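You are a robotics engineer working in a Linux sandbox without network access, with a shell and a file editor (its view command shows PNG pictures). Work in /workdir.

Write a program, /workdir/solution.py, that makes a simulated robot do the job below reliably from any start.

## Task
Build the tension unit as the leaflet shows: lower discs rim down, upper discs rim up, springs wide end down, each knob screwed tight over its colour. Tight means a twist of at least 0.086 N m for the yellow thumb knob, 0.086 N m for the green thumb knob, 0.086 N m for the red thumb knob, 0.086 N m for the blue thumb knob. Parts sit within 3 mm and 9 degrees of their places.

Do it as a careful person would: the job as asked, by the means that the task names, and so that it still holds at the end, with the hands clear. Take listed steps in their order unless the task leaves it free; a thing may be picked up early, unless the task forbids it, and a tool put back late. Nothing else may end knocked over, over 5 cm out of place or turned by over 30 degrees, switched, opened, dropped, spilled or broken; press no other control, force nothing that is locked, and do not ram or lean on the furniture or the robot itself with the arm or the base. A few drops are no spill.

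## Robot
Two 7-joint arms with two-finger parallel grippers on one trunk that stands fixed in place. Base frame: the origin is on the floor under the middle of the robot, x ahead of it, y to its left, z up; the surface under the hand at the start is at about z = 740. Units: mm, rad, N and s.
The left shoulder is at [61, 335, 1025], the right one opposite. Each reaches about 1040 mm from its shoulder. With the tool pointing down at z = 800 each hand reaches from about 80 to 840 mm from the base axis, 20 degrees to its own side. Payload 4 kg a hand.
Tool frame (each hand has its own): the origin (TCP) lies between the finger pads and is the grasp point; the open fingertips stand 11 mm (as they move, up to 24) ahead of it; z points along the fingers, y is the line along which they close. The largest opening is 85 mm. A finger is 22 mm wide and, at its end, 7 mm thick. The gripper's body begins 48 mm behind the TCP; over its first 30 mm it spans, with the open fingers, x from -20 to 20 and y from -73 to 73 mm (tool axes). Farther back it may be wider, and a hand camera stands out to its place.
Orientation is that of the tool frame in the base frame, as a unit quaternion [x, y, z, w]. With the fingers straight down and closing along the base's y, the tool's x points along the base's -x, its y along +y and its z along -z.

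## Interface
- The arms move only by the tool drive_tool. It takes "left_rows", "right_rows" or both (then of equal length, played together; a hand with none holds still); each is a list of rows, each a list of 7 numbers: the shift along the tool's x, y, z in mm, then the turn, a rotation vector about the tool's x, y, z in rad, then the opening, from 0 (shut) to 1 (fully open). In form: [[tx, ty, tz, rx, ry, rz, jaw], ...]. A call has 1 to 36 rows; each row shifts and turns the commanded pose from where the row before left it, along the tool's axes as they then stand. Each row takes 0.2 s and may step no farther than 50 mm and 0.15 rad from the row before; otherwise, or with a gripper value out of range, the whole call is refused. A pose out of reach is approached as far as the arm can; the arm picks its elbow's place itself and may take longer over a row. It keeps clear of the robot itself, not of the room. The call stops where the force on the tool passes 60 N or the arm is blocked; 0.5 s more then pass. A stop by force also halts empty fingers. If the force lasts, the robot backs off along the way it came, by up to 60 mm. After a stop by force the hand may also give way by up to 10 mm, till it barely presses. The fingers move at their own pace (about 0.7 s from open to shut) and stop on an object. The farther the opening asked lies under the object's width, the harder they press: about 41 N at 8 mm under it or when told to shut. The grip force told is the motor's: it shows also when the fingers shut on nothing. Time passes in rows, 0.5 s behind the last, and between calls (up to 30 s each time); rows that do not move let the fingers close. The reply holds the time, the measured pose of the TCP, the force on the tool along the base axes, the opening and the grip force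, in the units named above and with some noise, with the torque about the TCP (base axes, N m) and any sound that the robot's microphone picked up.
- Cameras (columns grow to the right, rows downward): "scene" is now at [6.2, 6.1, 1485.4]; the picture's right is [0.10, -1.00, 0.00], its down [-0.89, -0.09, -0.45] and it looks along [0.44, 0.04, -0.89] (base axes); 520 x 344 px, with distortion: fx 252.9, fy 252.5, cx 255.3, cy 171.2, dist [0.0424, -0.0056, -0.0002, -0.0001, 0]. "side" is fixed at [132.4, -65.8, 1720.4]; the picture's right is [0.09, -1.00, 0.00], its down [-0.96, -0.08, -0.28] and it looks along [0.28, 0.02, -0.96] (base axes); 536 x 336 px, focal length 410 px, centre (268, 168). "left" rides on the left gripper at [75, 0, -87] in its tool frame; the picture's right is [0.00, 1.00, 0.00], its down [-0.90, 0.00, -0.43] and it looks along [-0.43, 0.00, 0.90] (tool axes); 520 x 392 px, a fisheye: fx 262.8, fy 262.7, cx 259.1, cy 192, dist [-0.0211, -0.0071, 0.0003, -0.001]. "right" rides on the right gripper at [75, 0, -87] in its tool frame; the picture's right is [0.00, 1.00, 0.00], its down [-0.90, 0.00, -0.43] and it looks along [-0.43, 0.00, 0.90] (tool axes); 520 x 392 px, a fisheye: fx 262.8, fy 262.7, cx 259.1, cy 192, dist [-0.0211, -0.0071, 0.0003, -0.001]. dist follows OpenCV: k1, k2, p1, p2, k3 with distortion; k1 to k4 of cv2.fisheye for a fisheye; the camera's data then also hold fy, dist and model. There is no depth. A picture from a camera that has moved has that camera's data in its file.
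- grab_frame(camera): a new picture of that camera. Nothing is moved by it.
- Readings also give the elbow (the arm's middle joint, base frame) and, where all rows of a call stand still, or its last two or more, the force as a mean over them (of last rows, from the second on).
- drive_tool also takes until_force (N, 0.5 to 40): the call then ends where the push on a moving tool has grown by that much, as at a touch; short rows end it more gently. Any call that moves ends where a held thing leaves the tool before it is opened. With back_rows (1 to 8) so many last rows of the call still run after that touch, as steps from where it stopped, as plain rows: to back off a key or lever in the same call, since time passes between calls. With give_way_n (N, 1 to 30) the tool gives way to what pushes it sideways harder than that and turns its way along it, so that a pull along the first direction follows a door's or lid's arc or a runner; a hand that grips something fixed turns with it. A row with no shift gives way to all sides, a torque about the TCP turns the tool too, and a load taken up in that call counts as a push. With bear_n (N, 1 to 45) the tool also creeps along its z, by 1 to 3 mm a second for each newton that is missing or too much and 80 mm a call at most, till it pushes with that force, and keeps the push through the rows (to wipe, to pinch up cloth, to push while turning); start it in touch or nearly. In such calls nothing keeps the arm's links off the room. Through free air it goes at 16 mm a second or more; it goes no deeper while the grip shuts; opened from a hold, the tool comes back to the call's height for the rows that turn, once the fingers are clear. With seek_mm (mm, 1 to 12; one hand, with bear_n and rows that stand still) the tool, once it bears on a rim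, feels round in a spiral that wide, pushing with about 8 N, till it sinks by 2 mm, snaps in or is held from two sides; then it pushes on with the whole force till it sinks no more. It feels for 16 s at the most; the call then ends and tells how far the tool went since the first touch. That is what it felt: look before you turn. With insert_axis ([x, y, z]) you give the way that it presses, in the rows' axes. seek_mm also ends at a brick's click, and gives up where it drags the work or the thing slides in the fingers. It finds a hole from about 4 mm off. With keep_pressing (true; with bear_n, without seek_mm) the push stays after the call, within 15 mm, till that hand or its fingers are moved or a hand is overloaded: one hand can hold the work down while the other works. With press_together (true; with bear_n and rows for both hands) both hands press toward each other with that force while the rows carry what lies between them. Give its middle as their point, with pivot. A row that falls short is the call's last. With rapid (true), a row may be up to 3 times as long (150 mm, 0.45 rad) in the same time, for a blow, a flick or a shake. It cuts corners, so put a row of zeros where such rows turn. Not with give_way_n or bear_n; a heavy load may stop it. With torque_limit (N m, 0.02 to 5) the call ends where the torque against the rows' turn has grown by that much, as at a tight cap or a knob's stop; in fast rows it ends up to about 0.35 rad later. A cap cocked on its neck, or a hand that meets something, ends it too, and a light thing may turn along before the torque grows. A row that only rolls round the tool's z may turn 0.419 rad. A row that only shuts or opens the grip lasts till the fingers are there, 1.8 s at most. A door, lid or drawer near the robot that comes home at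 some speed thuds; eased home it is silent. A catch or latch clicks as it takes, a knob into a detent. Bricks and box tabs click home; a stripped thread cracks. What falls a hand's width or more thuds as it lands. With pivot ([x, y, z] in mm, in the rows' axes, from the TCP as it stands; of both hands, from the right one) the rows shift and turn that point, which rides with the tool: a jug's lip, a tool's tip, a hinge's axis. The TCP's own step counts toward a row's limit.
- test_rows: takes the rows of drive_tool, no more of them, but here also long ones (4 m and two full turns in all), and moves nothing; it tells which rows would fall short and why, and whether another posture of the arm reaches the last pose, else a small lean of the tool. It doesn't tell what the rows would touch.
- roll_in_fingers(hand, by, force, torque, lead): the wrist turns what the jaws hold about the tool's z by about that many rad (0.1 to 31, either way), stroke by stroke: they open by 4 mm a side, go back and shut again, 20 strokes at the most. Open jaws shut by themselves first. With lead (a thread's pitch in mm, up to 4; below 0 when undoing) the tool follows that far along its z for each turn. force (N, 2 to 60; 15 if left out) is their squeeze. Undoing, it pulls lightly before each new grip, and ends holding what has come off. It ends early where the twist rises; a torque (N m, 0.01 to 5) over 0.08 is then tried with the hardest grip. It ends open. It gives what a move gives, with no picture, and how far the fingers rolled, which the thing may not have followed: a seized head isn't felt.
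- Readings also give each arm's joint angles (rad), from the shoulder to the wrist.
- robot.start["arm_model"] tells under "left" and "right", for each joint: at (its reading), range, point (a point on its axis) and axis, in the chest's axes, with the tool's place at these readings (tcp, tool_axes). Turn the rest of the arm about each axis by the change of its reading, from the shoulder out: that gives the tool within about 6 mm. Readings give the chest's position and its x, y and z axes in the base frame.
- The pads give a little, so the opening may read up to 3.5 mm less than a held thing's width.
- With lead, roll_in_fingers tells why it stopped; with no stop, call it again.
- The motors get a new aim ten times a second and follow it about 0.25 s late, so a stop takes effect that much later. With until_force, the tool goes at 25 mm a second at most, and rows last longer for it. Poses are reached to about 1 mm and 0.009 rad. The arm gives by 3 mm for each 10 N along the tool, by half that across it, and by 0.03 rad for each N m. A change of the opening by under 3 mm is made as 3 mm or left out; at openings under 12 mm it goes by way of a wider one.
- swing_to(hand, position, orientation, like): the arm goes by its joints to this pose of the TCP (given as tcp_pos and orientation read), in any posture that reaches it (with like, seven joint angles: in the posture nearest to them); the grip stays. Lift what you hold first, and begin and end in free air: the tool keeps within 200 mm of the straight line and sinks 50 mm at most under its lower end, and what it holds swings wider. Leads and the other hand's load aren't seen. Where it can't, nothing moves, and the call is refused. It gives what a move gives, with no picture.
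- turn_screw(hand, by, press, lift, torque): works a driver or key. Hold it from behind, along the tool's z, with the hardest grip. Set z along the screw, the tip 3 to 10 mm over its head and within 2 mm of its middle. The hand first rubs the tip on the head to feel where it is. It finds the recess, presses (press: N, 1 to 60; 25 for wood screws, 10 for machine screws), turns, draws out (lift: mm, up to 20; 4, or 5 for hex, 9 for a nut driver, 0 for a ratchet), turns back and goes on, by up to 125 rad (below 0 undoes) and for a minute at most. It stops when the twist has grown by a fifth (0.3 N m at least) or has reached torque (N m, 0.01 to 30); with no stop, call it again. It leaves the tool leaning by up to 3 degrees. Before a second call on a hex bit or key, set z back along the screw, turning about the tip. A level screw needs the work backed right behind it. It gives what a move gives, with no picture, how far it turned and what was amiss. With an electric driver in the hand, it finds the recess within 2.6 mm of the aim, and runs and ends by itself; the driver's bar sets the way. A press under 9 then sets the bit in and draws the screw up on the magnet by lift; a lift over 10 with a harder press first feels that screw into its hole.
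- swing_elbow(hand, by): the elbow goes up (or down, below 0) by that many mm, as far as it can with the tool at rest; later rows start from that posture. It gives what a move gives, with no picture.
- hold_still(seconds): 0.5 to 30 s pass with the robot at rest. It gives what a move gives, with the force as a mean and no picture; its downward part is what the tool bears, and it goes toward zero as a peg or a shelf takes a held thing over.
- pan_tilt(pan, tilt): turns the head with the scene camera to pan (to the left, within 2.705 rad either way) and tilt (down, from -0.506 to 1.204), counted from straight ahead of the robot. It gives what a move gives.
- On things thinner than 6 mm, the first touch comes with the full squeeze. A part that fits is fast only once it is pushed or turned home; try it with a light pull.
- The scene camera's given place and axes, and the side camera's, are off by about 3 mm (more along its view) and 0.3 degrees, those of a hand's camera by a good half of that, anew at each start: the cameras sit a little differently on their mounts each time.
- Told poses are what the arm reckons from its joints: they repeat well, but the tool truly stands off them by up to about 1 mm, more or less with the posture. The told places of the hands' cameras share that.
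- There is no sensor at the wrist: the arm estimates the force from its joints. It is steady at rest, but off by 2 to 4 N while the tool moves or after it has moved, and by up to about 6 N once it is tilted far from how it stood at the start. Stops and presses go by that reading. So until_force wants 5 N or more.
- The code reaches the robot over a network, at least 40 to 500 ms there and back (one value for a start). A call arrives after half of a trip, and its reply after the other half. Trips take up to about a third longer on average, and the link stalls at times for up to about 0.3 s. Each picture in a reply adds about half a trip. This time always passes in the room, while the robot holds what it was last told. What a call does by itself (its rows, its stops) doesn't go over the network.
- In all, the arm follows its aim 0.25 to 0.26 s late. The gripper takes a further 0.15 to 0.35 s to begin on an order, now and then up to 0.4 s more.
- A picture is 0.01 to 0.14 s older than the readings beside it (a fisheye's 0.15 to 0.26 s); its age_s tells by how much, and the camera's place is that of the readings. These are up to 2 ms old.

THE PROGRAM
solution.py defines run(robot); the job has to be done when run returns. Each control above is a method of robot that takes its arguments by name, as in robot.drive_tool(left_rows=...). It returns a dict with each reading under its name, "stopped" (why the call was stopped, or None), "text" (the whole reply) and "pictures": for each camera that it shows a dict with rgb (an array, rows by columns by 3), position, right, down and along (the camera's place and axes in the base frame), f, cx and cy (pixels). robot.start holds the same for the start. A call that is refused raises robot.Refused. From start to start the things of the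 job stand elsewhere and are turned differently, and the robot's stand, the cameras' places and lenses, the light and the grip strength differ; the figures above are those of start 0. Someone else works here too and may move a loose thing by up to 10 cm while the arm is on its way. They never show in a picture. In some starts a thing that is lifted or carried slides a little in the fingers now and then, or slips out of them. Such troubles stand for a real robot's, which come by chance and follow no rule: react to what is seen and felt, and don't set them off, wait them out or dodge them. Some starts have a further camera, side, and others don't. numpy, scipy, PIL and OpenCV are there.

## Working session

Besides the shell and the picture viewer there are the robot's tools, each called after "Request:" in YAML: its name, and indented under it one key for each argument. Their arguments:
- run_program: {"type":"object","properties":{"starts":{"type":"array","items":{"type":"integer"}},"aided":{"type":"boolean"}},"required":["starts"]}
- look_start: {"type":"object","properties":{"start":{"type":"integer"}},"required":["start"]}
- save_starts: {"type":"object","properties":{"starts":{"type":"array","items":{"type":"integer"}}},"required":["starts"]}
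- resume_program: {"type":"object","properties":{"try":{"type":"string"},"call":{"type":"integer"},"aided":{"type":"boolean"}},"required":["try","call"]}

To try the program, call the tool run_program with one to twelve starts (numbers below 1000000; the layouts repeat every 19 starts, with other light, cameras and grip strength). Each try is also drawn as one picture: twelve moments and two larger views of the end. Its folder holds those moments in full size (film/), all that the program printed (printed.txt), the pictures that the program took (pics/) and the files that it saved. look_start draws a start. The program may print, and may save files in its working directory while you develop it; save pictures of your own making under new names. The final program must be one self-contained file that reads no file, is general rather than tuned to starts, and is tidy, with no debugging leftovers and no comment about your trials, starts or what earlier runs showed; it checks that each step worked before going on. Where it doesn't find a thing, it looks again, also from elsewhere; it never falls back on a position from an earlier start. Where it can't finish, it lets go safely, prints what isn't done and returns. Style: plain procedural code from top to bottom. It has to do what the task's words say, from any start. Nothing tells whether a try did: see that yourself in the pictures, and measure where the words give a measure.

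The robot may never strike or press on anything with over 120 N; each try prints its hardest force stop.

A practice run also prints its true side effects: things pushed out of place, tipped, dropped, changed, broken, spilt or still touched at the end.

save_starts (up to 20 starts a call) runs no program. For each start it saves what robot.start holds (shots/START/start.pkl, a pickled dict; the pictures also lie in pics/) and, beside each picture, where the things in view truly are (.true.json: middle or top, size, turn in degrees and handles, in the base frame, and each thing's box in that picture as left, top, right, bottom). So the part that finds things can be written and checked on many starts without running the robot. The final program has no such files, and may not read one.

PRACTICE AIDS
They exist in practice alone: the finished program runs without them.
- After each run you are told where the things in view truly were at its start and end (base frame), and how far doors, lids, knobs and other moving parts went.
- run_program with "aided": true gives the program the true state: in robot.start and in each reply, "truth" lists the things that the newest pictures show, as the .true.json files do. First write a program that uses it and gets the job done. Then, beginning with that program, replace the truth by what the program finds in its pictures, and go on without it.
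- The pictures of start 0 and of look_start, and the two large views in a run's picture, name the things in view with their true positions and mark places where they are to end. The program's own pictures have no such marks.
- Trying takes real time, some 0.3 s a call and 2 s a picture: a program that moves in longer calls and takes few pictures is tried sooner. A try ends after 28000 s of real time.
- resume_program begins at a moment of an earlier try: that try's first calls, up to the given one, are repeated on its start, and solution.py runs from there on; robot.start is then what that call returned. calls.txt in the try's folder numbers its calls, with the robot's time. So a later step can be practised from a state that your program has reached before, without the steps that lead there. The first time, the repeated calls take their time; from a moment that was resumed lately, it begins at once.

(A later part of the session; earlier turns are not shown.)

```bash
cd /workdir; cat mk.sh; wc -l src/*.py; cat src/a_head.py src/b_cam.py src/c_move.py src/d_base.py
```

```text
#!/bin/bash
cd /workdir; cat src/*.py dev/harness.py "$@" > solution.py; python -m pyflakes solution.py 2>/dev/null; python -c "import ast;ast.parse(open('solution.py').read())"; wc -l solution.py
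   64 src/a_head.py
   75 src/b_cam.py
  194 src/c_move.py
   74 src/d_base.py
   51 src/e_colour.py
   68 src/f_find.py
  120 src/g_fit.py
  183 src/h_survey.py
  206 src/i_plan.py
  282 src/j_act.py
  112 src/k_main.py
 1429 total
"""Builds the thread tension unit: eyelet bar, lower discs, upper discs, springs, thumb knobs.

Lengths are in mm and angles in rad, in the robot's base frame. A hand pose is the array
(x, y, z, yaw, lean x, lean y): the downward tool is turned by yaw about the vertical, then
its fingers are swung along the level vector lean.
"""
from types import SimpleNamespace

import cv2
import numpy as np
from scipy.optimize import least_squares
from scipy.spatial.transform import Rotation

# The robot.
HANDS = ('left', 'right')
SIDE = {'left': 1, 'right': -1}
SHOULDER = {'left': np.array([61., 333., 1025.]), 'right': np.array([61., -333., 1025.])}
UPPER_ARM, FOREARM = 420.8, 314.3
WRIST = 309.5           # from the TCP back to the wrist's centre
REACH = 722.            # from the shoulder to the wrist's centre, with some bend left
TIP = 24.               # the nearly shut fingertips stand this far ahead of the TCP
FULL_OPENING = 85.
CAGE = 30.              # an opening that just goes round a disc
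STEEP = .45             # a hand that leans farther needs a posture of the arm that suits it
CAMERA = np.array([75., 0., -87.])
CAMERA_AXES = np.array([[0., 1., 0.], [-.9, 0., -.43], [-.43, 0., .9]])
DOWN = np.diag([-1., 1., -1.])
UP = np.array([0., 0., 1.])

# The unit; heights are above the table.
NOMINAL_TABLE = 740.
TRAY, ON_PEG, PLATE, POST_TOP = 8., 20., 28., 64.5
POST_PITCH, RING_RADIUS, PINS_BEHIND = 52., 19.4, 29.
BAR_LENGTH, BAR_HOLE = 190., 52.
THREAD_PITCH, THREAD_TURNS = 1., 6.
HOME = 8.               # a part that sinks this near to its goal has gone over its post
TWIST = .14             # N m, with a margin over what counts as tight
TAPER = .12             # of the springs and knobs
HOVER = 90.             # at this height the gripper and its load clear everything on the table
CELL = 2.               # of the maps of the table

# Per shape: its width and height, how far past its middle the fingertips reach, and the opening
# with which they come. A profile lists radii along the axis, from the wide end to the narrow one.
SHAPES = {
    'bar': SimpleNamespace(width=12., height=10., depth=3., jaw=26.),
    'disc': SimpleNamespace(width=24.6, height=5., depth=6., jaw=36., profile=((12.3, -1), (12.3, 1))),
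    'spring': SimpleNamespace(width=15., height=18., depth=7., jaw=27., profile=((7., -8.7), (5., 8.7))),
    'knob': SimpleNamespace(width=25., height=18., depth=6.5, jaw=38., profile=((12.75, -9), (10.5, 9)))}
KNOBS = ('yellow', 'green', 'red', 'blue')
SHAPES.update({colour: SHAPES['knob'] for colour in KNOBS})
HUES = {'table': (-.155, -.1), 'bench': (-.11, .14), 'wood': (.21, -.34), 'metal': (.02, 0.),
        'yellow': (.08, -.74), 'green': (-.46, -.34), 'red': (.7, -.06), 'blue': (-.25, .42)}

# Where the hands take pictures: (ahead of the base, toward their own side, height, roll, pitch).
CLOSE_STATIONS = [(-5, -15, 115, 2.2, 0), (0, 45, 150, 1., 0), (-15, 0, 115, .2, .35)]
PLATE_STATIONS = [(50, 75, 135, .3, 0), (20, 0, 135, .3, 0), (50, -75, 135, .5, 0)]
WIDE_STATIONS = {'left': [(0, 40, 240, .2, 0), (-20, 200, 240, .2, 0), (-110, 280, 240, .2, 0), (-110, 60, 240, .2, 0)],
                 'right': [(-100, 60, 240, .2, 0), (5, 240, 240, .2, 0), (-90, 220, 240, .2, 0)]}


class Failed(Exception):
    """A step did not work."""


# ---------------------------------------------------------------- cameras

def make_view(picture, mount=np.zeros(6)):
    """A picture with its camera; mount corrects the told place by a shift and a turn."""
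    u, _, vt = np.linalg.svd(np.array([picture['right'], picture['down'], picture['along']], float))
    axes = u @ vt
    return SimpleNamespace(
        rgb=np.asarray(picture['rgb'], np.float32),
        origin=np.array(picture['position'], float) + mount[:3] @ axes,
        axes=Rotation.from_rotvec(mount[3:]).as_matrix() @ axes,
        focal=np.array([picture['f'], picture.get('fy', picture['f'])]),
        centre=np.array([picture['cx'], picture['cy']]),
        dist=np.array(picture.get('dist', np.zeros(5)), float),
        fisheye=picture.get('model') == 'fisheye')


def project(view, points):
    """The pixels at which points appear."""
    q = (np.asarray(points, float) - view.origin) @ view.axes.T
    radius = np.hypot(q[..., 0], q[..., 1]) + 1e-9
    angle = np.minimum(np.arctan2(radius, q[..., 2]), 1.45)
    r = angle if view.fisheye else np.tan(np.minimum(angle, 1.1))
    k = view.dist
    bend = 1 + r ** 2 * (k[0] + r ** 2 * (k[1] + view.fisheye * r ** 2 * (k[2] + r ** 2 * k[3])))
    return view.centre + view.focal * q[..., :2] * (r * bend / radius)[..., None]


def rays(view, pixels):
    """The directions in which a hand camera's pixels look."""
    xy = (np.asarray(pixels, float) - view.centre) / view.focal
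    radius = np.hypot(xy[..., 0], xy[..., 1]) + 1e-12
    t, k = radius, view.dist
    for _ in range(6):
        t = radius / (1 + t ** 2 * (k[0] + t ** 2 * (k[1] + t ** 2 * (k[2] + t ** 2 * k[3]))))
    return np.concatenate([xy * (np.sin(t) / radius)[..., None], np.cos(t)[..., None]], -1) @ view.axes


def on_level(view, pixels, z):
    """Where the rays of pixels meet the level z."""
    d = rays(view, pixels)
    return view.origin + d * ((z - view.origin[2]) / d[..., 2])[..., None]


def sample(image, pixels):
    """An image's values at a two-dimensional array of pixels; 0 outside of it."""
    pixels = np.asarray(pixels, np.float32)
    return cv2.remap(image, pixels[..., 0], pixels[..., 1], cv2.INTER_LINEAR)


def level_grid(low, high, z, cell):
    """Points on the level z, with x along the rows and y along the columns."""
    x, y = np.meshgrid(np.arange(low[0], high[0], cell), np.arange(low[1], high[1], cell), indexing='ij')
    return np.stack([x, y, np.full_like(x, z)], -1)


def heading(angle):
    return np.stack([np.cos(angle), np.sin(angle), np.zeros_like(angle)], -1)


def ring_kernel(inner, outer, cell):
    n = int(outer / cell) + 1
    radius = np.hypot(*np.mgrid[-n:n + 1, -n:n + 1]) * cell
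    kernel = ((radius >= inner) & (radius <= outer)).astype(np.float32)
    return kernel / kernel.sum()


def morph(image, operation, radius):
    """A morphological operation with a round kernel whose radius is in pixels."""
    return cv2.morphologyEx(image, operation, np.uint8(ring_kernel(0, radius, 1) > 0))


def saturation(rgb):
    return 1 - rgb.min(-1) / (rgb.max(-1) + 1e-3)


# ---------------------------------------------------------------- arms

def swing(lean):
    return Rotation.from_rotvec([lean[1], -lean[0], 0]).as_matrix()


def tool_axes(pose):
    c, s = np.cos(pose[3]), np.sin(pose[3])
    return swing(pose[4:]) @ [[c, -s, 0], [s, c, 0], [0, 0, 1]] @ DOWN


def make_pose(point, yaw, pitch=0.):
    """A pose whose fingers are swung away from the hand camera's side by pitch."""
    return np.array([*point, yaw, pitch * np.cos(yaw), pitch * np.sin(yaw)], float)


def pitch_of(pose):
    return pose[4:] @ heading(pose[3])[:2]


def shifted(pose, by):
    return pose + [*by, 0, 0, 0]


def at_height(pose, z):
    return shifted(pose, (z - pose[2]) * UP)


def azimuth(hand, point):
    return np.arctan2(point[1] - SHOULDER[hand][1], point[0] - SHOULDER[hand][0])


def wrist_yaw(hand, point, roll):
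    """The yaw with the wrist rolled that far (0 to 2 pi) from the end of its range."""
    return azimuth(hand, point) + SIDE[hand] * roll


def stretch(hand, pose):
    """How far the wrist's centre is from the shoulder."""
    return np.linalg.norm(pose[:3] - WRIST * tool_axes(pose)[:, 2] - SHOULDER[hand])


def within_reach(hand, pose):
    """The pose, leant outward until the arm reaches it; past a modest lean it is drawn in."""
    outward = heading(azimuth(hand, pose))
    while stretch(hand, pose) > REACH:
        pose = pose + (np.r_[0, 0, 0, 0, .02 * outward[:2]] if pose[4:] @ outward[:2] < .3 else np.r_[-5 * outward, 0, 0, 0])
    return pose


def measured(job, hand):
    """The TCP's place and axes as last read."""
    return (np.array(job.reading[hand + '_tcp_pos'], float),
            Rotation.from_quat(job.reading[hand + '_orientation']).as_matrix())


def opening(job, hand):
    return job.reading[hand + '_opening']


def grip_force(job, hand):
    return job.reading[hand + '_grip_force']


def last_joint(job, hand):
    """The wrist's roll, counted clockwise from above."""
    return SIDE[hand] * job.reading[hand + '_joint angles'][6]


def assume_commanded(job, hand, place, axes):
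    """Notes the pose from which a hand's next rows start."""
    arm = job.arms[hand]
    arm.place, arm.axes = place, axes
    fingers = axes[:, 2]
    lean = fingers[:2] / np.sinc(np.arccos(np.clip(-fingers[2], -1, 1)) / np.pi)
    across = swing(lean).T @ axes[:, 1]
    rough = wrist_yaw(hand, place, 2.8) - last_joint(job, hand)
    yaw = rough + (np.arctan2(-across[0], across[1]) - rough + np.pi) % (2 * np.pi) - np.pi
    arm.pose = np.r_[place, yaw, lean]


def drive(job, hand, rows, **options):
    """Plays rows of six numbers with the present jaw; returns why they stopped, if they did."""
    arm = job.arms[hand]
    place, axes = arm.place, arm.axes
    rows = [[float(v) for v in row] + [arm.jaw / FULL_OPENING] for row in rows]
    for first in range(0, len(rows), 36):
        job.reading = job.robot.drive_tool(**{hand + '_rows': rows[first:first + 36]}, **options)
        if job.reading['stopped'] or 'bear_n' in options:
            assume_commanded(job, hand, *measured(job, hand))
            return job.reading['stopped']
    for row in rows:
        place, axes = place + axes @ row[:3], axes @ Rotation.from_rotvec(row[3:6]).as_matrix()
    assume_commanded(job, hand, place, axes)
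    return None


def rows_through(arm, poses, step, turn):
    """Rows along straight lines through poses, with a still row at each corner."""
    rows, place, axes = [], arm.place, arm.axes
    for start, goal in zip([arm.pose, *poses], poses):
        change = goal - start
        count = int(np.ceil(max(np.linalg.norm(change[:3]) / step, np.linalg.norm(change[3:]) / turn)))
        if count or goal is poses[-1]:
            for pose in np.linspace(start, goal, max(count, 1) + 1)[1:]:
                turned = tool_axes(pose)
                rows.append([*(pose[:3] - place) @ axes, *Rotation.from_matrix(axes.T @ turned).as_rotvec()])
                place, axes = pose[:3], turned
            rows.append([0] * 6)
    return rows[:-1]


def move(job, hand, *poses, jaw=None, step=45., rest=0, **options):
    """Moves through poses; returns whether the last one was reached."""
    arm = job.arms[hand]
    if jaw is not None:
        arm.jaw = jaw
    if drive(job, hand, rows_through(arm, poses, step, .125) + [[0] * 6] * rest, **options):
        return False
    place, axes = measured(job, hand)
    slack, turn = place - arm.place, Rotation.from_matrix(axes @ arm.axes.T).as_rotvec()
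    reached = np.linalg.norm(slack) < 4 and np.linalg.norm(turn) < .04
    if np.linalg.norm(job.reading[hand + '_wrist_force']) < 7:
        trust = .35 if reached else 1.
        assume_commanded(job, hand, arm.place + trust * slack, Rotation.from_rotvec(trust * turn).as_matrix() @ arm.axes)
    if reached:
        arm.pose = poses[-1]
    return reached


def set_jaw(job, hand, width):
    arm = job.arms[hand]
    arm.jaw, pose = width, arm.pose
    drive(job, hand, [[0] * 6])
    arm.pose = pose


def gripper_points(width):
    """Points on the outside of the fingers, the body, the wrist and the camera, in the tool's frame."""
    half = width / 2
    slices = ((11, half + 1, TIP), (11, half + 7, TIP), (11, half + 10, 5), (13, half + 22, -15),
              (18, half + 36, -32), (20, 73, -48), (36, 55, -85))
    points = [(x * sx, y * sy, z) for x, y, z in slices for sx in (-1, 0, 1) for sy in (-1, 1)]
    points += [53 * spoke + z * UP for spoke in heading(np.arange(12) * np.pi / 6) for z in (-82, -110, -150, -200, -260, -320)]
    points += [CAMERA + [x, y, z] for x, z in ((-18, 8), (20, 8), (30, -25)) for y in (-25, 25)]
    return np.array(points)


def lowest(pose):
    """The level of the gripper's lowest point."""
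    return pose[2] + (gripper_points(40) @ tool_axes(pose)[2]).min()


def over(job, pose):
    """The pose, raised if need be so that the gripper clears everything on the table."""
    return shifted(pose, max(job.table + HOVER - lowest(pose), 0) * UP)


def way_to(job, hand, goal):
    """Poses that lead over everything to above a goal, and round the leaflets behind the base."""
    start, goal = over(job, job.arms[hand].pose), over(job, goal)
    way = [start, goal]
    if np.linalg.norm(goal[:2] - start[:2]) > 80 or abs(goal[3] - start[3]) > .5:
        way[1:1] = [shifted(pose, [min(job.base[0] + 5 - pose[0], 0), 0, 0]) for pose in way]
    if np.linalg.norm(start[4:]) + np.linalg.norm(goal[4:]) > .5:
        way.insert(len(way) // 2, over(job, (way[len(way) // 2 - 1] + way[len(way) // 2]) / 2))
    return [within_reach(hand, pose) for pose in way]


def travel(job, hand, goal, **options):
    return move(job, hand, *way_to(job, hand, goal), **options)


def park(job, hand):
    """Lifts a hand and takes it to its own side, out of the other one's way."""
    place = np.array([290., SIDE[hand] * 590., job.table + 270])
    if np.linalg.norm(job.arms[hand].pose[:3] - place) > 20:
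        travel(job, hand, make_pose(place, wrist_yaw(hand, place, .6)))


def other_hand(hand):
    return HANDS[1 - HANDS.index(hand)]


def change_to(job, hand):
    """Makes a hand the working one."""
    job.hand = hand
    park(job, other_hand(hand))


def take_picture(job, hand):
    return job.robot.grab_frame(camera=hand)['pictures'][hand]


# ---------------------------------------------------------------- the base

def post_places(base):
    """The four rings' centres from the base's (x, y, z, yaw), leftmost first."""
    return base[:3] + np.outer([1.5, .5, -.5, -1.5], POST_PITCH * heading(base[3] + np.pi / 2))


def spot_base(view):
    """The best match of four coloured rings in a row on white: its score and (x, y, z, yaw)."""
    cell = 2.
    grid = level_grid((250, -350), (860, 560), NOMINAL_TABLE + PLATE, cell)
    brightness = view.rgb.min(-1)
    low, high = np.percentile(brightness, [88, 97])
    white = np.median(view.rgb[(brightness >= low) & (brightness <= high)], 0)
    top = sample(view.rgb, project(view, grid)) / white
    colourful = saturation(top) * (top.max(-1) > .2)
    pale = np.minimum(top.min(-1), .8) * (colourful < .25)
    ring = (cv2.filter2D(np.minimum(colourful, .6), -1, ring_kernel(9, 17, cell))
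            + cv2.filter2D(pale, -1, ring_kernel(22, 29, cell)))
    best = 0, None
    for yaw in np.radians(np.arange(-40, 41, 2)):
        row = np.min([cv2.warpAffine(ring, np.float32([[1, 0, -dy], [0, 1, -dx]]), ring.shape[::-1])
                      for dx, dy, _ in post_places(np.array([0, 0, 0, yaw])) / cell], 0)
        if row.max() > best[0]:
            best = row.max(), np.r_[grid[np.unravel_index(row.argmax(), row.shape)], yaw]
    return best


def ring_edges(view, base, span):
    """Pixels on the rings' outlines, found within span of where base puts them, and their rings."""
    spokes = heading(np.linspace(0, 2 * np.pi, 60, endpoint=False))
    radii = RING_RADIUS + np.arange(-span, span + .1, .2)
    pixels, rings = [], []
    for index, centre in enumerate(post_places(base)):
        rgb = sample(view.rgb, project(view, centre + spokes[:, None] * radii[:, None]))
        inner, outer = rgb[:, :4].mean(1), rgb[:, -4:].mean(1)
        clean = (saturation(inner) > saturation(outer) + .2) & (outer.min(1) > inner.min(1) + 40)
        paleness = rgb.min(-1)
        share = (paleness - inner.min(1)[:, None]) / (outer.min(1) - inner.min(1) + 1e-3)[:, None]
        edge = radii[-1] + .1 - .2 * np.clip(share, -.1, 1.1).sum(1)
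        pixels.append(project(view, centre + spokes * edge[:, None])[clean])
        rings += [index] * clean.sum()
    return np.concatenate(pixels), np.array(rings, int)


def tempered(residuals, scale):
    """Residuals whose squares count ever less beyond scale, so that outliers do little harm."""
    return np.sign(residuals) * scale * np.sqrt(np.log1p((residuals / scale) ** 2))


def fit_base(pictures, base):
    """The base's pose and the camera's mounting error that explain the rings in all pictures."""
    x = np.r_[base, np.zeros(7)]
    for span in (7, 4, 3, 3):
        edges = [ring_edges(make_view(picture, x[4:10]), x[:4], span) for picture in pictures]
        if sum(len(rings) > 100 for _, rings in edges) < 3:
            raise Failed('the rings of the base are not seen')

        def gaps(x):
            return np.concatenate([
                np.linalg.norm(on_level(make_view({**picture, 'rgb': 0}, x[4:10]), pixels, x[2])
                               - post_places(x[:4])[rings], axis=1) - RING_RADIUS - x[10]
                for picture, (pixels, rings) in zip(pictures, edges)])

        def misfit(x):
            return np.r_[tempered(gaps(x), span / 6) / 2.2, x[4:7] / [1.5, 1.5, 3.5], x[7:10] / .0035,
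                         tempered(x[2] - NOMINAL_TABLE - PLATE, 1.) / .7]

        x = least_squares(misfit, x, x_scale=[1, 1, 1, .01, 1, 1, 1, .01, .01, .01, 1]).x
    if np.median(abs(gaps(x))) > .6:
        raise Failed('the rings of the base do not fit')
    return x[:4], x[4:10]
```

```bash
cd /workdir; cat src/i_plan.py
```

```text
# ---------------------------------------------------------------- choosing how to take and bring a part

def obstacles(job, part=None, post=None):
    """Heights of what is in the way, bare and with a margin, leaving out a part or a post."""
    small, tall = job.relief.copy(), job.tall.copy()
    if part is not None:
        offsets = job.grid[..., :2] - part.place[:2]
        if part.kind == 'bar':
            along = heading(part.yaw)[:2]
            offsets = offsets - np.clip(offsets @ along, -BAR_LENGTH / 2, BAR_LENGTH / 2)[..., None] * along
        small[(np.linalg.norm(offsets, axis=-1) < SHAPES[part.kind].width / 2 + 7) & (small > TRAY)] = 0
    if post is not None:
        tall[np.linalg.norm(job.grid[..., :2] - post[:2], axis=-1) < 14] = PLATE
    heights = np.maximum(small, tall).astype(np.float32)
    return np.array([heights, cv2.dilate(heights, np.uint8(ring_kernel(0, 9, CELL) > 0))])


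def crowding(job, heights, pose, width):
    """How deep the gripper would reach into obstacles and, counting less, into their margins."""
    points = pose[:3] + gripper_points(width) @ tool_axes(pose).T
    depths = job.table + heights[(slice(None), *cells_of(job, points))] - points[:, 2]
    return np.clip(depths, 0, 25).sum(1) @ [1, .15]


def way_with_load(job, hand, kind, goal, front=0):
    """Poses that bring a held part low over the table to above a goal, at last from that far in front of it."""
    start, gate = job.arms[hand].pose, shifted(goal, -front * heading(job.base[3]))
    way = [start, shifted(start, [min(gate[0] - start[0], 0), 0, 0]), gate]
    heights = np.clip(obstacles(job)[1] + 14, 42, HOVER)
    load = np.outer(np.linspace(-.5, .5, 11), [BAR_LENGTH * (kind == 'bar'), 0, 0]) + TIP * UP
    points = np.r_[gripper_points(SHAPES[kind].width), load]
    level = 0
    for pose in np.concatenate([np.linspace(a, b, 30) for a, b in zip(way, way[1:])]):
        offsets = points @ tool_axes(pose).T
        level = max(level, job.table + (heights[cells_of(job, pose[:3] + offsets)] - offsets[:, 2]).max())
    way = [at_height(pose, level) for pose in way] + [over(job, gate), over(job, goal)] * (front > 0)
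    return [within_reach(hand, pose) for pose in way]


def suits_arm(job, hand, pose):
    """Whether, with the elbow up, a steep hand's wrist bends its usual way and is clear of the robot and the leaflets."""
    fingers, span = tool_axes(pose)[:, 2], stretch(hand, pose)
    wrist = pose[:3] - WRIST * fingers
    dip = (np.arccos((span ** 2 + FOREARM ** 2 - UPPER_ARM ** 2) / (2 * span * FOREARM))
           - np.arcsin((wrist[2] - SHOULDER[hand][2]) / span))
    outward = fingers @ heading(azimuth(hand, wrist))
    along, under = outward * np.cos(dip) - fingers[2] * np.sin(dip), -outward * np.sin(dip) - fingers[2] * np.cos(dip)
    return span > 400 and 230 < wrist[0] < job.base[0] + 30 and -.2 < along < .85 and under > -.1


def usable_poses(job, hand, point, yaw, pitch):
    """The pose with that yaw, as a list that is empty where the arm cannot take it."""
    roll = (SIDE[hand] * (yaw - azimuth(hand, point))) % (2 * np.pi)
    pose = make_pose(point, wrist_yaw(hand, point, roll), pitch)
    usable = .1 < roll < 5.6 and 250 < stretch(hand, pose) <= REACH
    return [pose] if usable and (abs(pitch) <= STEEP or (1 < roll < 4.4 and suits_arm(job, hand, pose))) else []


def all_yaws(hand, point):
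    return wrist_yaw(hand, point, np.arange(.12, 5.6, .13))


def seat_of(job, hand, step):
    """Where the middle of a step's part is let go, as this arm finds it."""
    base = job.arms[hand].base
    place = base[:3] + PINS_BEHIND * heading(base[3]) if step.kind == 'bar' else post_places(base)[step.post]
    return place + (step.height - PLATE) * UP


def delivery(job, hand, heights, step, offset, pitch):
    """The best (cost, pose) that brings a part, held at an offset in the tool, to its seat with that pitch."""
    seat = seat_of(job, hand, step)
    if abs(pitch) > step.most_pitch:
        return np.inf, None
    yaws = job.arms[hand].base[3] + np.array([-.5, .5]) * np.pi if step.kind == 'bar' else all_yaws(hand, seat)
    options = [(np.inf, None)]
    for yaw in yaws:
        for pose in usable_poses(job, hand, seat, yaw, pitch):
            pose = shifted(pose, -tool_axes(pose) @ offset)
            if stretch(hand, shifted(pose, step.drop * UP)) <= REACH + 6:
                cost = crowding(job, heights, pose, SHAPES[step.kind].width + 9) * (step.kind != 'bar')
                options.append((cost + 1.5 * abs(pose[3] - azimuth(hand, seat)), pose))
    return min(options, key=lambda option: option[0])


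def on_rim(job, part):
    """Whether a part is a disc that lies rim down on something flat, where only the very fingertips can take it."""
    return part.kind == 'disc' and part.axis is not None and part.axis[2] == 1 and part.place[2] < job.table + ON_PEG - 6


def lying(part, up):
    """Whether a part is a spring or knob on its side."""
    return part.kind not in ('bar', 'disc') and abs(up[2]) < .5


def grasps(job, hand, part, up):
    """All ways to take a part whose vector up should be upright: (pose, the pitch that makes it so)."""
    tilt, toward = np.arccos(np.clip(up[2], -1, 1)), np.arctan2(up[1], up[0])
    if 0 < tilt < np.pi:
        sides = [(toward, -tilt), (toward + np.pi, tilt)]
    elif part.kind == 'bar':
        sides = [(part.yaw, 0), (part.yaw + np.pi, 0)]
    else:
        sides = [(yaw, -tilt) for yaw in all_yaws(hand, part.place)]
    pitches = np.arange(-.4, .81, .05) if tilt else np.outer([0, .04, .08, .14, .2, .3, .4], [1, -1]).ravel()[1:]
    aim, depth, corner = part.place, SHAPES[part.kind].depth, 0
    if on_rim(job, part):
        # Only the lower corners of leaning fingertips get down to the rim.
        pitches, depth, corner = pitches[pitches < .31], 3, 10
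    elif lying(part, up):
        # Both corners stay under the axis, and the wide end juts out so that the part can be stood on it.
        pitches, aim = pitches[22 * abs(pitches) < SHAPES[part.kind].width / 2 - 4], aim + 3.5 * up
    floor = job.table + TRAY * (part.wood > .4 and abs(up[2]) == 1) + .5
    for yaw, aligned in sides:
        for pitch in pitches:
            for pose in usable_poses(job, hand, aim, yaw, pitch):
                pose = shifted(pose, -tool_axes(pose) @ [corner * np.clip(10 * pitch, -1, 1), 0, TIP - depth])
                yield shifted(pose, max(floor - lowest(pose), 0) * UP), (pitch - aligned + np.pi) % (2 * np.pi) - np.pi


def misses(job, pose):
    """How often a grasp like this one has failed."""
    return sum(np.linalg.norm((pose - missed) * [1, 1, 1, 20, 20, 20]) < 10 for missed in job.missed)


def set_down_pitch(kind, pitch):
    """The nearest pitch with which the hand gets down to the table; a disc may drop the last bit."""
    return np.clip(pitch, -1.3 if kind == 'disc' else -1.19, .6)


def plan_grasps(job, hand, part, step, up):
    """Ways to take a part, best first. Where none brings it to its seat, it is to be set down on the way:
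    turned toward upright if the hand can turn it far enough, else just where there is more room."""
    near_part, near_seat = obstacles(job, part=part), obstacles(job, post=seat_of(job, hand, step))
    askew = part.kind == 'disc' and abs(up[2]) < 1
    most_unturned = .7 if lying(part, up) else 1.2 if part.kind == 'disc' and not on_rim(job, part) else 1.62
    plans, deliveries = [], {}

    def add(cost, pose, pitch, direct, jaw):
        cost += crowding(job, near_part, pose, jaw) * (1 if direct else 3)
        cost += 1.5 * abs(pose[3] - azimuth(hand, pose)) + 30 * misses(job, pose)
        cost += sum(20 * angle + 10 * angle ** 2 for angle in (np.linalg.norm(pose[4:]), direct * abs(pitch)))
        offset = (part.place - pose[:3]) @ tool_axes(pose)
        plans.append(SimpleNamespace(cost=cost, pose=pose, pitch=pitch, offset=offset, direct=direct, jaw=jaw))

    jaw = CAGE if on_rim(job, part) else SHAPES[part.kind].jaw
    for pose, pitch in grasps(job, hand, part, up * np.sign(up[2]) if askew else up):
        if round(pitch, 3) not in deliveries:
            offset = (part.place - pose[:3]) @ tool_axes(pose)
            deliveries[round(pitch, 3)] = delivery(job, hand, near_seat, step, offset, pitch)
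        cost, goal = deliveries[round(pitch, 3)]
        unturned = abs(pitch - set_down_pitch(part.kind, pitch))
        if goal is not None and not askew:
            add(cost, pose, pitch, True, jaw)
        elif unturned < most_unturned:
            add(60 + 100 * unturned, pose, pitch, False, jaw)
        else:
            add(260, pose, pitch_of(pose), False, jaw)
    doubted = count_near(job.doubts, part) % 2 == 1 and part.wood < .4
    if part.kind not in ('bar', 'disc') and (doubted or lying(part, up)):
        for pose, _ in grasps(job, hand, part, UP):
            for along in (0, -6, 6):
                cost = (-60 if doubted else 140) + abs(along)
                add(cost, shifted(pose, along * heading(pose[3])), pitch_of(pose), False, jaw + 8)
    return sorted(plans, key=lambda plan: plan.cost)


def choose_hand(job, part, step):
    """The hand that would do best with a part if it stood upright, and the pose in which it would take it."""
    options = [(plans[0].cost + 4 * (hand != job.hand) + .02 * stretch(hand, plans[0].pose), hand, plans[0].pose)
               for hand in HANDS for plans in [plan_grasps(job, hand, part, step, UP)] if plans]
    print('   hands', [(round(float(c), 1), h) for c, h, p in options])  #dev
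    return min(options, key=lambda option: option[0])[1:] if options else (None, None)


def free_places(job, hand, kind, seat):
    """Bare spots before the base, with their costs, that this hand reaches and so does the one nearer to a seat."""
    room = cv2.distanceTransform(np.uint8((obstacles(job)[0] == 0) & job.top), cv2.DIST_L2, 3) * CELL
    if kind == 'bar':
        room = cv2.erode(room, np.ones((1, int(BAR_LENGTH / CELL))))
    cost = np.linalg.norm(job.grid - (job.base[:3] - [110, 0, PLATE]), axis=-1) / 10 - 2 * np.minimum(room, 55)
    for name in (hand, min(HANDS, key=lambda name: np.linalg.norm(seat - SHOULDER[name]))):
        cost += np.maximum(np.linalg.norm(job.grid[..., :2] - SHOULDER[name][:2], axis=-1) - 660, 0)
    cost, places = cost[::12, ::12].ravel(), job.grid[::12, ::12].reshape(-1, 3)
    return [(cost[index], places[index]) for index in np.argsort(cost)[:16]]


def plan_set_down(job, hand, kind, step, plan):
    """The pose in which to let a held part go on a bare spot, as nearly upright as the hand can turn it, and the spot."""
    heights, shape, options = obstacles(job), SHAPES[kind], []
    for cost, place in free_places(job, hand, kind, seat_of(job, hand, step)):
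        for pitch in set_down_pitch(kind, plan.pitch) * np.array([1, .92, .84, .3]):
            askew = abs(plan.pitch - pitch)
            rest = abs(np.cos(askew)) * shape.height / 2 + abs(np.sin(askew)) * shape.width / 2
            for yaw in ([-np.pi / 2, np.pi / 2] if kind == 'bar' else all_yaws(hand, place)):
                for pose in usable_poses(job, hand, place + rest * UP, yaw, pitch):
                    pose = shifted(pose, -tool_axes(pose) @ plan.offset)
                    pose = shifted(pose, max(job.table + 1 - lowest(pose), 0) * UP)
                    options.append((cost + 100 * askew + 3 * crowding(job, heights, pose, shape.jaw)
                                    + abs(pose[3] - azimuth(hand, place)), pose, place))
    if not options:
        raise Failed('there is no room to set the part down')
    print('   set down', min(options, key=lambda option: option[0]))  #dev
    return min(options, key=lambda option: option[0])[1:]
```

```bash
cd /workdir; cat src/j_act.py src/k_main.py
```

```text
# ---------------------------------------------------------------- handling parts

def inspect(job, hand, part, pose):
    """Looks at a part from two places and measures it; returns whether it is there as expected."""
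    shape = SHAPES[part.kind]
    hover = over(job, pose)
    heights = obstacles(job)
    forward, sideways = heading(hover[3]), heading(hover[3] + np.pi / 2)
    asides = [shifted(hover, by) for by in (65 * forward, 60 * sideways, -60 * sideways)]
    costs = [crowding(job, heights, shifted(pose, -30 * UP), shape.jaw) + max(stretch(hand, pose) - REACH, 0)
             + max(pose[0] - job.base[0] - 20, 0) / 5 + 3 * index for index, pose in enumerate(asides)]
    views = []
    for pose in (asides[np.argmin(costs)], hover):
        travel(job, hand, pose, jaw=shape.jaw, rest=1)
        views.append(look(job, hand))
        found = spot(job, views[-1:], part.kind, part.place[:2] - 140, part.place[:2] + 140)
        nearest = min(found, key=lambda other: apart(part, other), default=None)
        print('   near', None if nearest is None else (nearest.place - part.place, round(float(nearest.score), 2)))  #dev
        if nearest is None or apart(part, nearest) > 15:
            forget(job, part)
            job.vacant.append(part.place)
            note(job, views[-1], part.kind, found)
            return False
    part.place, part.wood, part.score = nearest.place, nearest.wood, max(part.score, nearest.score)
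    map_floor(job, views, part.place, 120)
    if part.kind == 'bar':
        part.yaw = nearest.yaw
    if (measure_bar if part.kind == 'bar' else measure_round)(views, part, job.table):
        return True
    job.doubts.append(part.place)
    return False


def laden(job, hand):
    return grip_force(job, hand) > 1 and opening(job, hand) > 7.5


def holds(job, hand, kind):
    return laden(job, hand) and abs(opening(job, hand) - SHAPES[kind].width + 1) < 4.5


def lower_gently(job, hand, goal, force):
    """Lowers the hand until it is at the goal or touches something; returns how far it stays above."""
    for _ in range(3):
        before = job.arms[hand].pose[2]
        if move(job, hand, goal, step=5, until_force=force) or before - job.arms[hand].pose[2] < 2.5:
            break
    return measured(job, hand)[0][2] - goal[2]


def pinch_lightly(job, hand, pose):
    """Feels for the opening that just holds a disc on a flat top, where a full squeeze could shoot it away."""
    if lower_gently(job, hand, shifted(pose, -6 * UP), 6) > 8:
        return False
    touch, width = at_height(pose, job.arms[hand].pose[2]), SHAPES['disc'].width
    jaw = width - .8
    for _ in range(6):
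        move(job, hand, touch, jaw=CAGE, rest=3)
        move(job, hand, shifted(touch, -2.5 * UP))
        move(job, hand, shifted(touch, -2.5 * UP), jaw=jaw, rest=4)
        if grip_force(job, hand) > 14:
            jaw += .3
        else:
            move(job, hand, shifted(touch, 2 * UP), step=2, rest=2)
            if grip_force(job, hand) > 2:
                return True
            jaw -= .4
        if jaw < width - 1.9:
            break
    return False


def pick_up(job, hand, part, plan):
    """Takes a part; returns whether the fingers hold it."""
    near = shifted(plan.pose, max(job.table + 32 - lowest(plan.pose), part.place[2] + 16 - lowest(plan.pose)) * UP)
    if not move(job, hand, *way_to(job, hand, plan.pose), near, jaw=plan.jaw):
        return False
    if on_rim(job, part):
        return pinch_lightly(job, hand, plan.pose)
    if not move(job, hand, plan.pose, step=5, until_force=12):
        short = job.arms[hand].pose[2] - plan.pose[2]
        if short > 3:
            return False
        move(job, hand, shifted(plan.pose, (short + 1) * UP))
    plan.offset = (part.place - job.arms[hand].pose[:3]) @ tool_axes(plan.pose)
    set_jaw(job, hand, 0)
    return holds(job, hand, part.kind) if plan.direct else laden(job, hand)


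def carry(job, hand, *poses):
    """Moves a held part through poses, slowly if the grip is a light one."""
    return move(job, hand, *poses, step=15. if job.arms[hand].jaw else 45.)


def let_go(job, hand, kind):
    set_jaw(job, hand, SHAPES[kind].width + 8)


def set_down(job, hand, part, step, plan):
    """Puts a held part on a bare spot, from where it is taken anew."""
    goal, place = plan_set_down(job, hand, part.kind, step, plan)
    carry(job, hand, *way_with_load(job, hand, part.kind, goal), shifted(goal, 20 * UP))
    if laden(job, hand):
        lower_gently(job, hand, shifted(goal, -2 * UP), 8)
    set_jaw(job, hand, max(opening(job, hand), SHAPES[part.kind].width) + 14)
    part.place, part.axis, part.yaw, part.wood = place + 8 * UP, None, np.pi / 2, 0
    job.relief[np.linalg.norm(job.grid - place, axis=-1) < 15] = 25


def feel_for_hole(job, hand):
    """Lets the robot feel round until the held part sinks onto the post, then sets the tool straight again."""
    pose = job.arms[hand].pose
    drive(job, hand, [[0] * 6] * 2, bear_n=8, seek_mm=5, insert_axis=[float(v) for v in -tool_axes(pose)[2]])
    move(job, hand, np.r_[job.arms[hand].pose[:3], pose[3:]])


def thread_on(job, hand, step, goal):
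    """Lowers a held bar, disc or spring over its pins or post; returns whether it went down."""
    if lower_gently(job, hand, goal, 8) < HOME:
        return True
    if step.kind == 'bar':
        for along in (2, -2, 4, -4, 6, -6):
            aim = shifted(goal, along * heading(goal[3]))
            move(job, hand, shifted(job.arms[hand].pose, 4 * UP), at_height(aim, job.arms[hand].pose[2] + 4))
            if not holds(job, hand, 'bar'):
                return False
            if lower_gently(job, hand, aim, 8) < HOME:
                return True
        return False
    feel_for_hole(job, hand)
    return job.arms[hand].pose[2] - goal[2] < HOME


def roll_to(job, hand, joint, lead=0., **options):
    """Rolls the wrist to that angle, following a thread's lead."""
    count = int(abs(joint - last_joint(job, hand)) / .41) + 1
    angle = (joint - last_joint(job, hand)) / count
    drive(job, hand, [[0, 0, lead * angle / (2 * np.pi), 0, 0, angle]] * count, **options)


def start_thread(job, hand, goal):
    """Turns a held knob onto its post; returns whether a light pull shows that the thread has caught."""
    arm = job.arms[hand]
    for attempt in range(3):
        move(job, hand, np.r_[goal[:2], goal[2] + 5, arm.pose[3], goal[4:]])
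        roll_to(job, hand, -2.4)
        lower_gently(job, hand, shifted(arm.pose, -13 * UP), 8)
        if attempt or arm.pose[2] > goal[2] + 2:
            feel_for_hole(job, hand)
        drive(job, hand, [[0, 0, 1.5, 0, 0, 0]])
        roll_to(job, hand, 2.4, THREAD_PITCH, torque_limit=.4)
        seated, level = arm.pose, measured(job, hand)[0][2]
        drive(job, hand, [[*(2 * UP @ arm.axes), 0, 0, 0]] * 3)
        if not holds(job, hand, 'knob'):
            return False
        if measured(job, hand)[0][2] - level < 2:
            move(job, hand, at_height(seated, level))
            return True
    return False


def screw_on(job, hand, goal):
    """Starts a held knob and turns it until the twist has twice risen to the tight one; returns whether it started."""
    if not start_thread(job, hand, goal):
        return False
    level, turns, stops = measured(job, hand)[0][2], 0, 0
    let_go(job, hand, 'knob')
    if job.hook(job, hand, 'screw'): return True  #dev
    while turns < 2 * THREAD_TURNS and stops < 2:
        roll_to(job, hand, 0)
        move(job, hand, np.r_[goal[:2], level - THREAD_PITCH * min(turns, THREAD_TURNS), job.arms[hand].pose[3], goal[4:]])
        job.reading = job.robot.roll_in_fingers(hand=hand, by=4 * np.pi, lead=THREAD_PITCH, torque=TWIST)
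        assume_commanded(job, hand, *measured(job, hand))
        rolled = float(job.reading['fingers rolled'])
        turns += rolled / (2 * np.pi)
        stops = 0 if not job.reading['stopped'] else stops + 1 if rolled < 1 else 1
        print('   turns', turns, stops)  #dev
    if stops < 2 or turns < THREAD_TURNS / 2:
        raise Failed('the knob does not run down its thread')
    return True


def bring_home(job, hand, step, plan):
    """Carries a held part to its seat and fits it; returns whether that worked."""
    heights = obstacles(job, post=seat_of(job, hand, step))
    goal = delivery(job, hand, heights, step, plan.offset, plan.pitch)[1]
    if goal is None or not plan.direct:
        return False
    way = way_with_load(job, hand, step.kind, goal, 80 + PINS_BEHIND * (step.kind == 'bar'))
    if not carry(job, hand, *way, shifted(goal, step.drop * UP)) or not holds(job, hand, step.kind):
        return False
    job.hook(job, hand, 'over')  #dev
    if step.kind in KNOBS:
        return screw_on(job, hand, goal)
    if not thread_on(job, hand, step, goal) or not holds(job, hand, step.kind):
        return False
    firm = job.arms[hand].jaw == 0
    let_go(job, hand, step.kind)
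    return firm or fit_in_place(job, hand, step)


# ---------------------------------------------------------------- lost parts

def drag_forward(job, hand, place):
    """With the shut fingertips on top of a part, draws it between two posts to the front of the plate."""
    base = job.arms[hand].base
    forward, along = heading(base[3]), heading(base[3] + np.pi / 2)
    aside = (place - base[:3]) @ along
    lane = POST_PITCH * np.round(aside / POST_PITCH)
    points = [place + (lane - aside + np.clip(aside - lane, -4, 4)) * along, base[:3] + lane * along - 18 * forward]
    for yaw in (base[3] + SIDE[hand] * turn for turn in (0, np.pi)):
        for pose in usable_poses(job, hand, points[0] + (TIP + 1) * UP, yaw, 0):
            travel(job, hand, pose, jaw=0)
            lower_gently(job, hand, pose, 6)
            move(job, hand, shifted(job.arms[hand].pose, (points[1] - points[0]) * [1, 1, 0]), step=4, bear_n=6)
            return


def clear_plate(job, hand, step):
    """Works a part that lies loose on the plate toward the table; returns whether there was one."""
    place = spot_on_plate(job, hand, step.kind)
    if place is None:
        return False
    shape, heights, options = SHAPES[step.kind], obstacles(job), [(np.inf, None)]
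    for yaw in (job.base[3] + np.array([-.5, .5]) * np.pi if step.kind == 'bar' else all_yaws(hand, place)):
        for along in (0, -3, 3, -6, 6, -9, 9):
            for pose in usable_poses(job, hand, place + along * heading(yaw) + (TIP - 1) * UP, yaw, 0):
                cost = sum(crowding(job, heights[[0, 0]], pose, width) for width in (shape.jaw, shape.width - 4))
                cost = cost * (step.kind != 'bar') + 2 * abs(along) + abs(pose[3] - azimuth(hand, place))
                options.append((cost + 10 * misses(job, pose), pose))
    cost, goal = min(options, key=lambda option: option[0])
    print('   clear', goal, cost)  #dev
    if cost > 50:
        drag_forward(job, hand, place)
        return True
    travel(job, hand, goal, jaw=shape.jaw)
    if step.kind == 'disc':
        taken = pinch_lightly(job, hand, goal)
    else:
        if lower_gently(job, hand, goal, 7) > 1:
            move(job, hand, shifted(job.arms[hand].pose, 2 * UP))
        set_jaw(job, hand, 0)
        taken = laden(job, hand)
    if taken:
        part = SimpleNamespace(kind=step.kind, place=place, score=1)
        set_down(job, hand, part, step, SimpleNamespace(pitch=0, offset=(TIP - shape.height / 2) * UP))
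        job.parts.append(part)
    else:
        job.missed.append(goal)
        set_jaw(job, hand, shape.jaw)
    return True


def fit_in_place(job, hand, step):
    """Feels whether a step's part is on its post, and screws it down if it is a knob; returns whether it is fitted."""
    shape, offset = SHAPES[step.kind], (TIP + step.feel - step.height) * UP
    goal = delivery(job, hand, obstacles(job, post=seat_of(job, hand, step)), step, offset, 0)[1]
    if goal is None:
        return False
    travel(job, hand, goal, jaw=shape.jaw)
    if lower_gently(job, hand, goal, 7) > 2:
        return False
    set_jaw(job, hand, 0)
    fitted = (holds(job, hand, step.kind) and opening(job, hand) > shape.width - 5
              and (step.kind not in KNOBS or screw_on(job, hand, job.arms[hand].pose)))
    let_go(job, hand, step.kind)
    return fitted


def recover(job, hand, step):
    """Looks for a part that has left the fingers; returns whether it had fallen onto its post and is now fitted."""
    lost_at = job.arms[hand].pose[:3]
    ahead, toward = min(lost_at[0] - job.base[0], -40), SIDE[hand] * (lost_at[1] - job.base[1])
    search(job, hand, step.kind, [(ahead, toward + by, 200, .3, 0) for by in (40, -40)])
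    if step.kind != 'bar' and np.linalg.norm((lost_at - seat_of(job, hand, step))[:2]) < 30 and fit_in_place(job, hand, step):
        return True
    for _ in range(4):
        if ahead < -130 or abs(toward) > 220 or not clear_plate(job, hand, step):
            break
    return False


# ---------------------------------------------------------------- the job

def make_steps(colours):
    """The leaflet's steps. A part is let go with its middle at height, after a slow way down of drop;
    fingertips at the level feel find it on its post."""
    def at_posts(name, kind, **values):
        return [SimpleNamespace(name=f'{name} at {colour}', kind=kind or colour, post=post, **values)
                for post, colour in enumerate(colours)]

    return ([SimpleNamespace(name='eyelet bar', kind='bar', height=33.5, drop=22, most_pitch=STEEP, sense=1)]
            + at_posts('lower disc', 'disc', height=38, drop=37, feel=30.5, most_pitch=STEEP, sense=1)
            + at_posts('upper disc', 'disc', height=46, drop=29, feel=39.5, most_pitch=STEEP, sense=-1)
            + at_posts('spring', 'spring', height=54, drop=28, feel=45, most_pitch=STEEP, sense=1)
            + at_posts('knob', None, height=72, drop=10, feel=65.5, most_pitch=.09, sense=1))


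def next_part(job, step):
    """The known part that suits a step best; where none does and one is missing, it is searched for."""
    def faint(part):
        return part.kind == 'spring' and part.score < .8

    def upside_down(part):
        return part.kind == 'disc' and part.axis is not None and part.axis[2] * step.sense == -1

    def lacking():
        trusted = [part for part in job.parts if part.kind == step.kind and not faint(part) and count_near(job.doubts, part) != 2]
        return all(map(upside_down, trusted)) and len(trusted) < sum(later.kind == step.kind for later in job.steps)

    def handicap(part):
        low = part.place[2] < job.table + ON_PEG - 6
        return count_near(job.doubts, part) + 3.5 * faint(part) + upside_down(part) * (2.5 + low)

    for hand in (job.hand, other_hand(job.hand)):
        if lacking():
            search(job, hand, step.kind, WIDE_STATIONS[hand])
    for _ in range(4):
        if not lacking() or not clear_plate(job, job.hand, step):
            break
    alike = [part for part in job.parts if part.kind == step.kind]
    if not alike:
        raise Failed('the part is not found')
    return min(alike, key=lambda part: (handicap(part), abs(part.place[1] - job.base[1])))


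def do_step(job, step):
    for _ in range(36):
        part = next_part(job, step)
        hand, pose = choose_hand(job, part, step)
        if hand is None:
            forget(job, part)
            continue
        change_to(job, hand)
        if not inspect(job, hand, part, pose) or (part.kind == 'disc' and next_part(job, step) is not part):
            continue
        plans = plan_grasps(job, hand, part, step, part.axis * step.sense)
        if not plans:
            job.doubts.append(part.place)
            continue
        plan = plans[0]
        change_to(job, hand)
        print('   plan', plan)  #dev
        if not pick_up(job, hand, part, plan):
            print('MISSED')  #dev
            job.doubts.append(part.place)
            job.missed.append(plan.pose)
            set_jaw(job, hand, plan.jaw)
            continue
        job.hook(job, hand, 'picked', step)  #dev
        if bring_home(job, hand, step, plan):
            forget(job, part)
            return
        if laden(job, hand):
            set_down(job, hand, part, step, plan)
            continue
        print('LOST', job.arms[hand].pose)  #dev
        forget(job, part)
        if recover(job, hand, step):
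            return
    raise Failed('it did not work in many attempts')


def withdraw(job, hand):
    """Lowers what a hand may still hold onto whatever is under it, lets go and takes the hand clear."""
    if laden(job, hand):
        lower_gently(job, hand, at_height(job.arms[hand].pose, job.table + TIP), 8)
        set_jaw(job, hand, min(opening(job, hand) + 10, FULL_OPENING))
    park(job, hand)


def run(robot):
    job = SimpleNamespace(robot=robot, reading=robot.start, table=NOMINAL_TABLE, hand=None, arms={}, steps=None,
                          parts=[], foreign=[], doubts=[], vacant=[], missed=[])
    job.hook = getattr(robot, 'hook')  #dev
    for hand in HANDS:
        job.arms[hand] = SimpleNamespace(jaw=FULL_OPENING)
        assume_commanded(job, hand, *measured(job, hand))
    try:
        survey(job)
        job.steps = make_steps(job.colours)
        while job.steps:
            print('STEP', job.steps[0].name)  #dev
            do_step(job, job.steps[0])
            job.steps.pop(0)
        print('ALL DONE')  #dev
    except (Failed, robot.Refused) as trouble:
        left = ', '.join(step.name for step in job.steps) if job.steps else 'the whole job'
        print(f'Not done: {left} ({trouble})')
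    if job.hand:
        for hand in (job.hand, other_hand(job.hand)):
            withdraw(job, hand)
```

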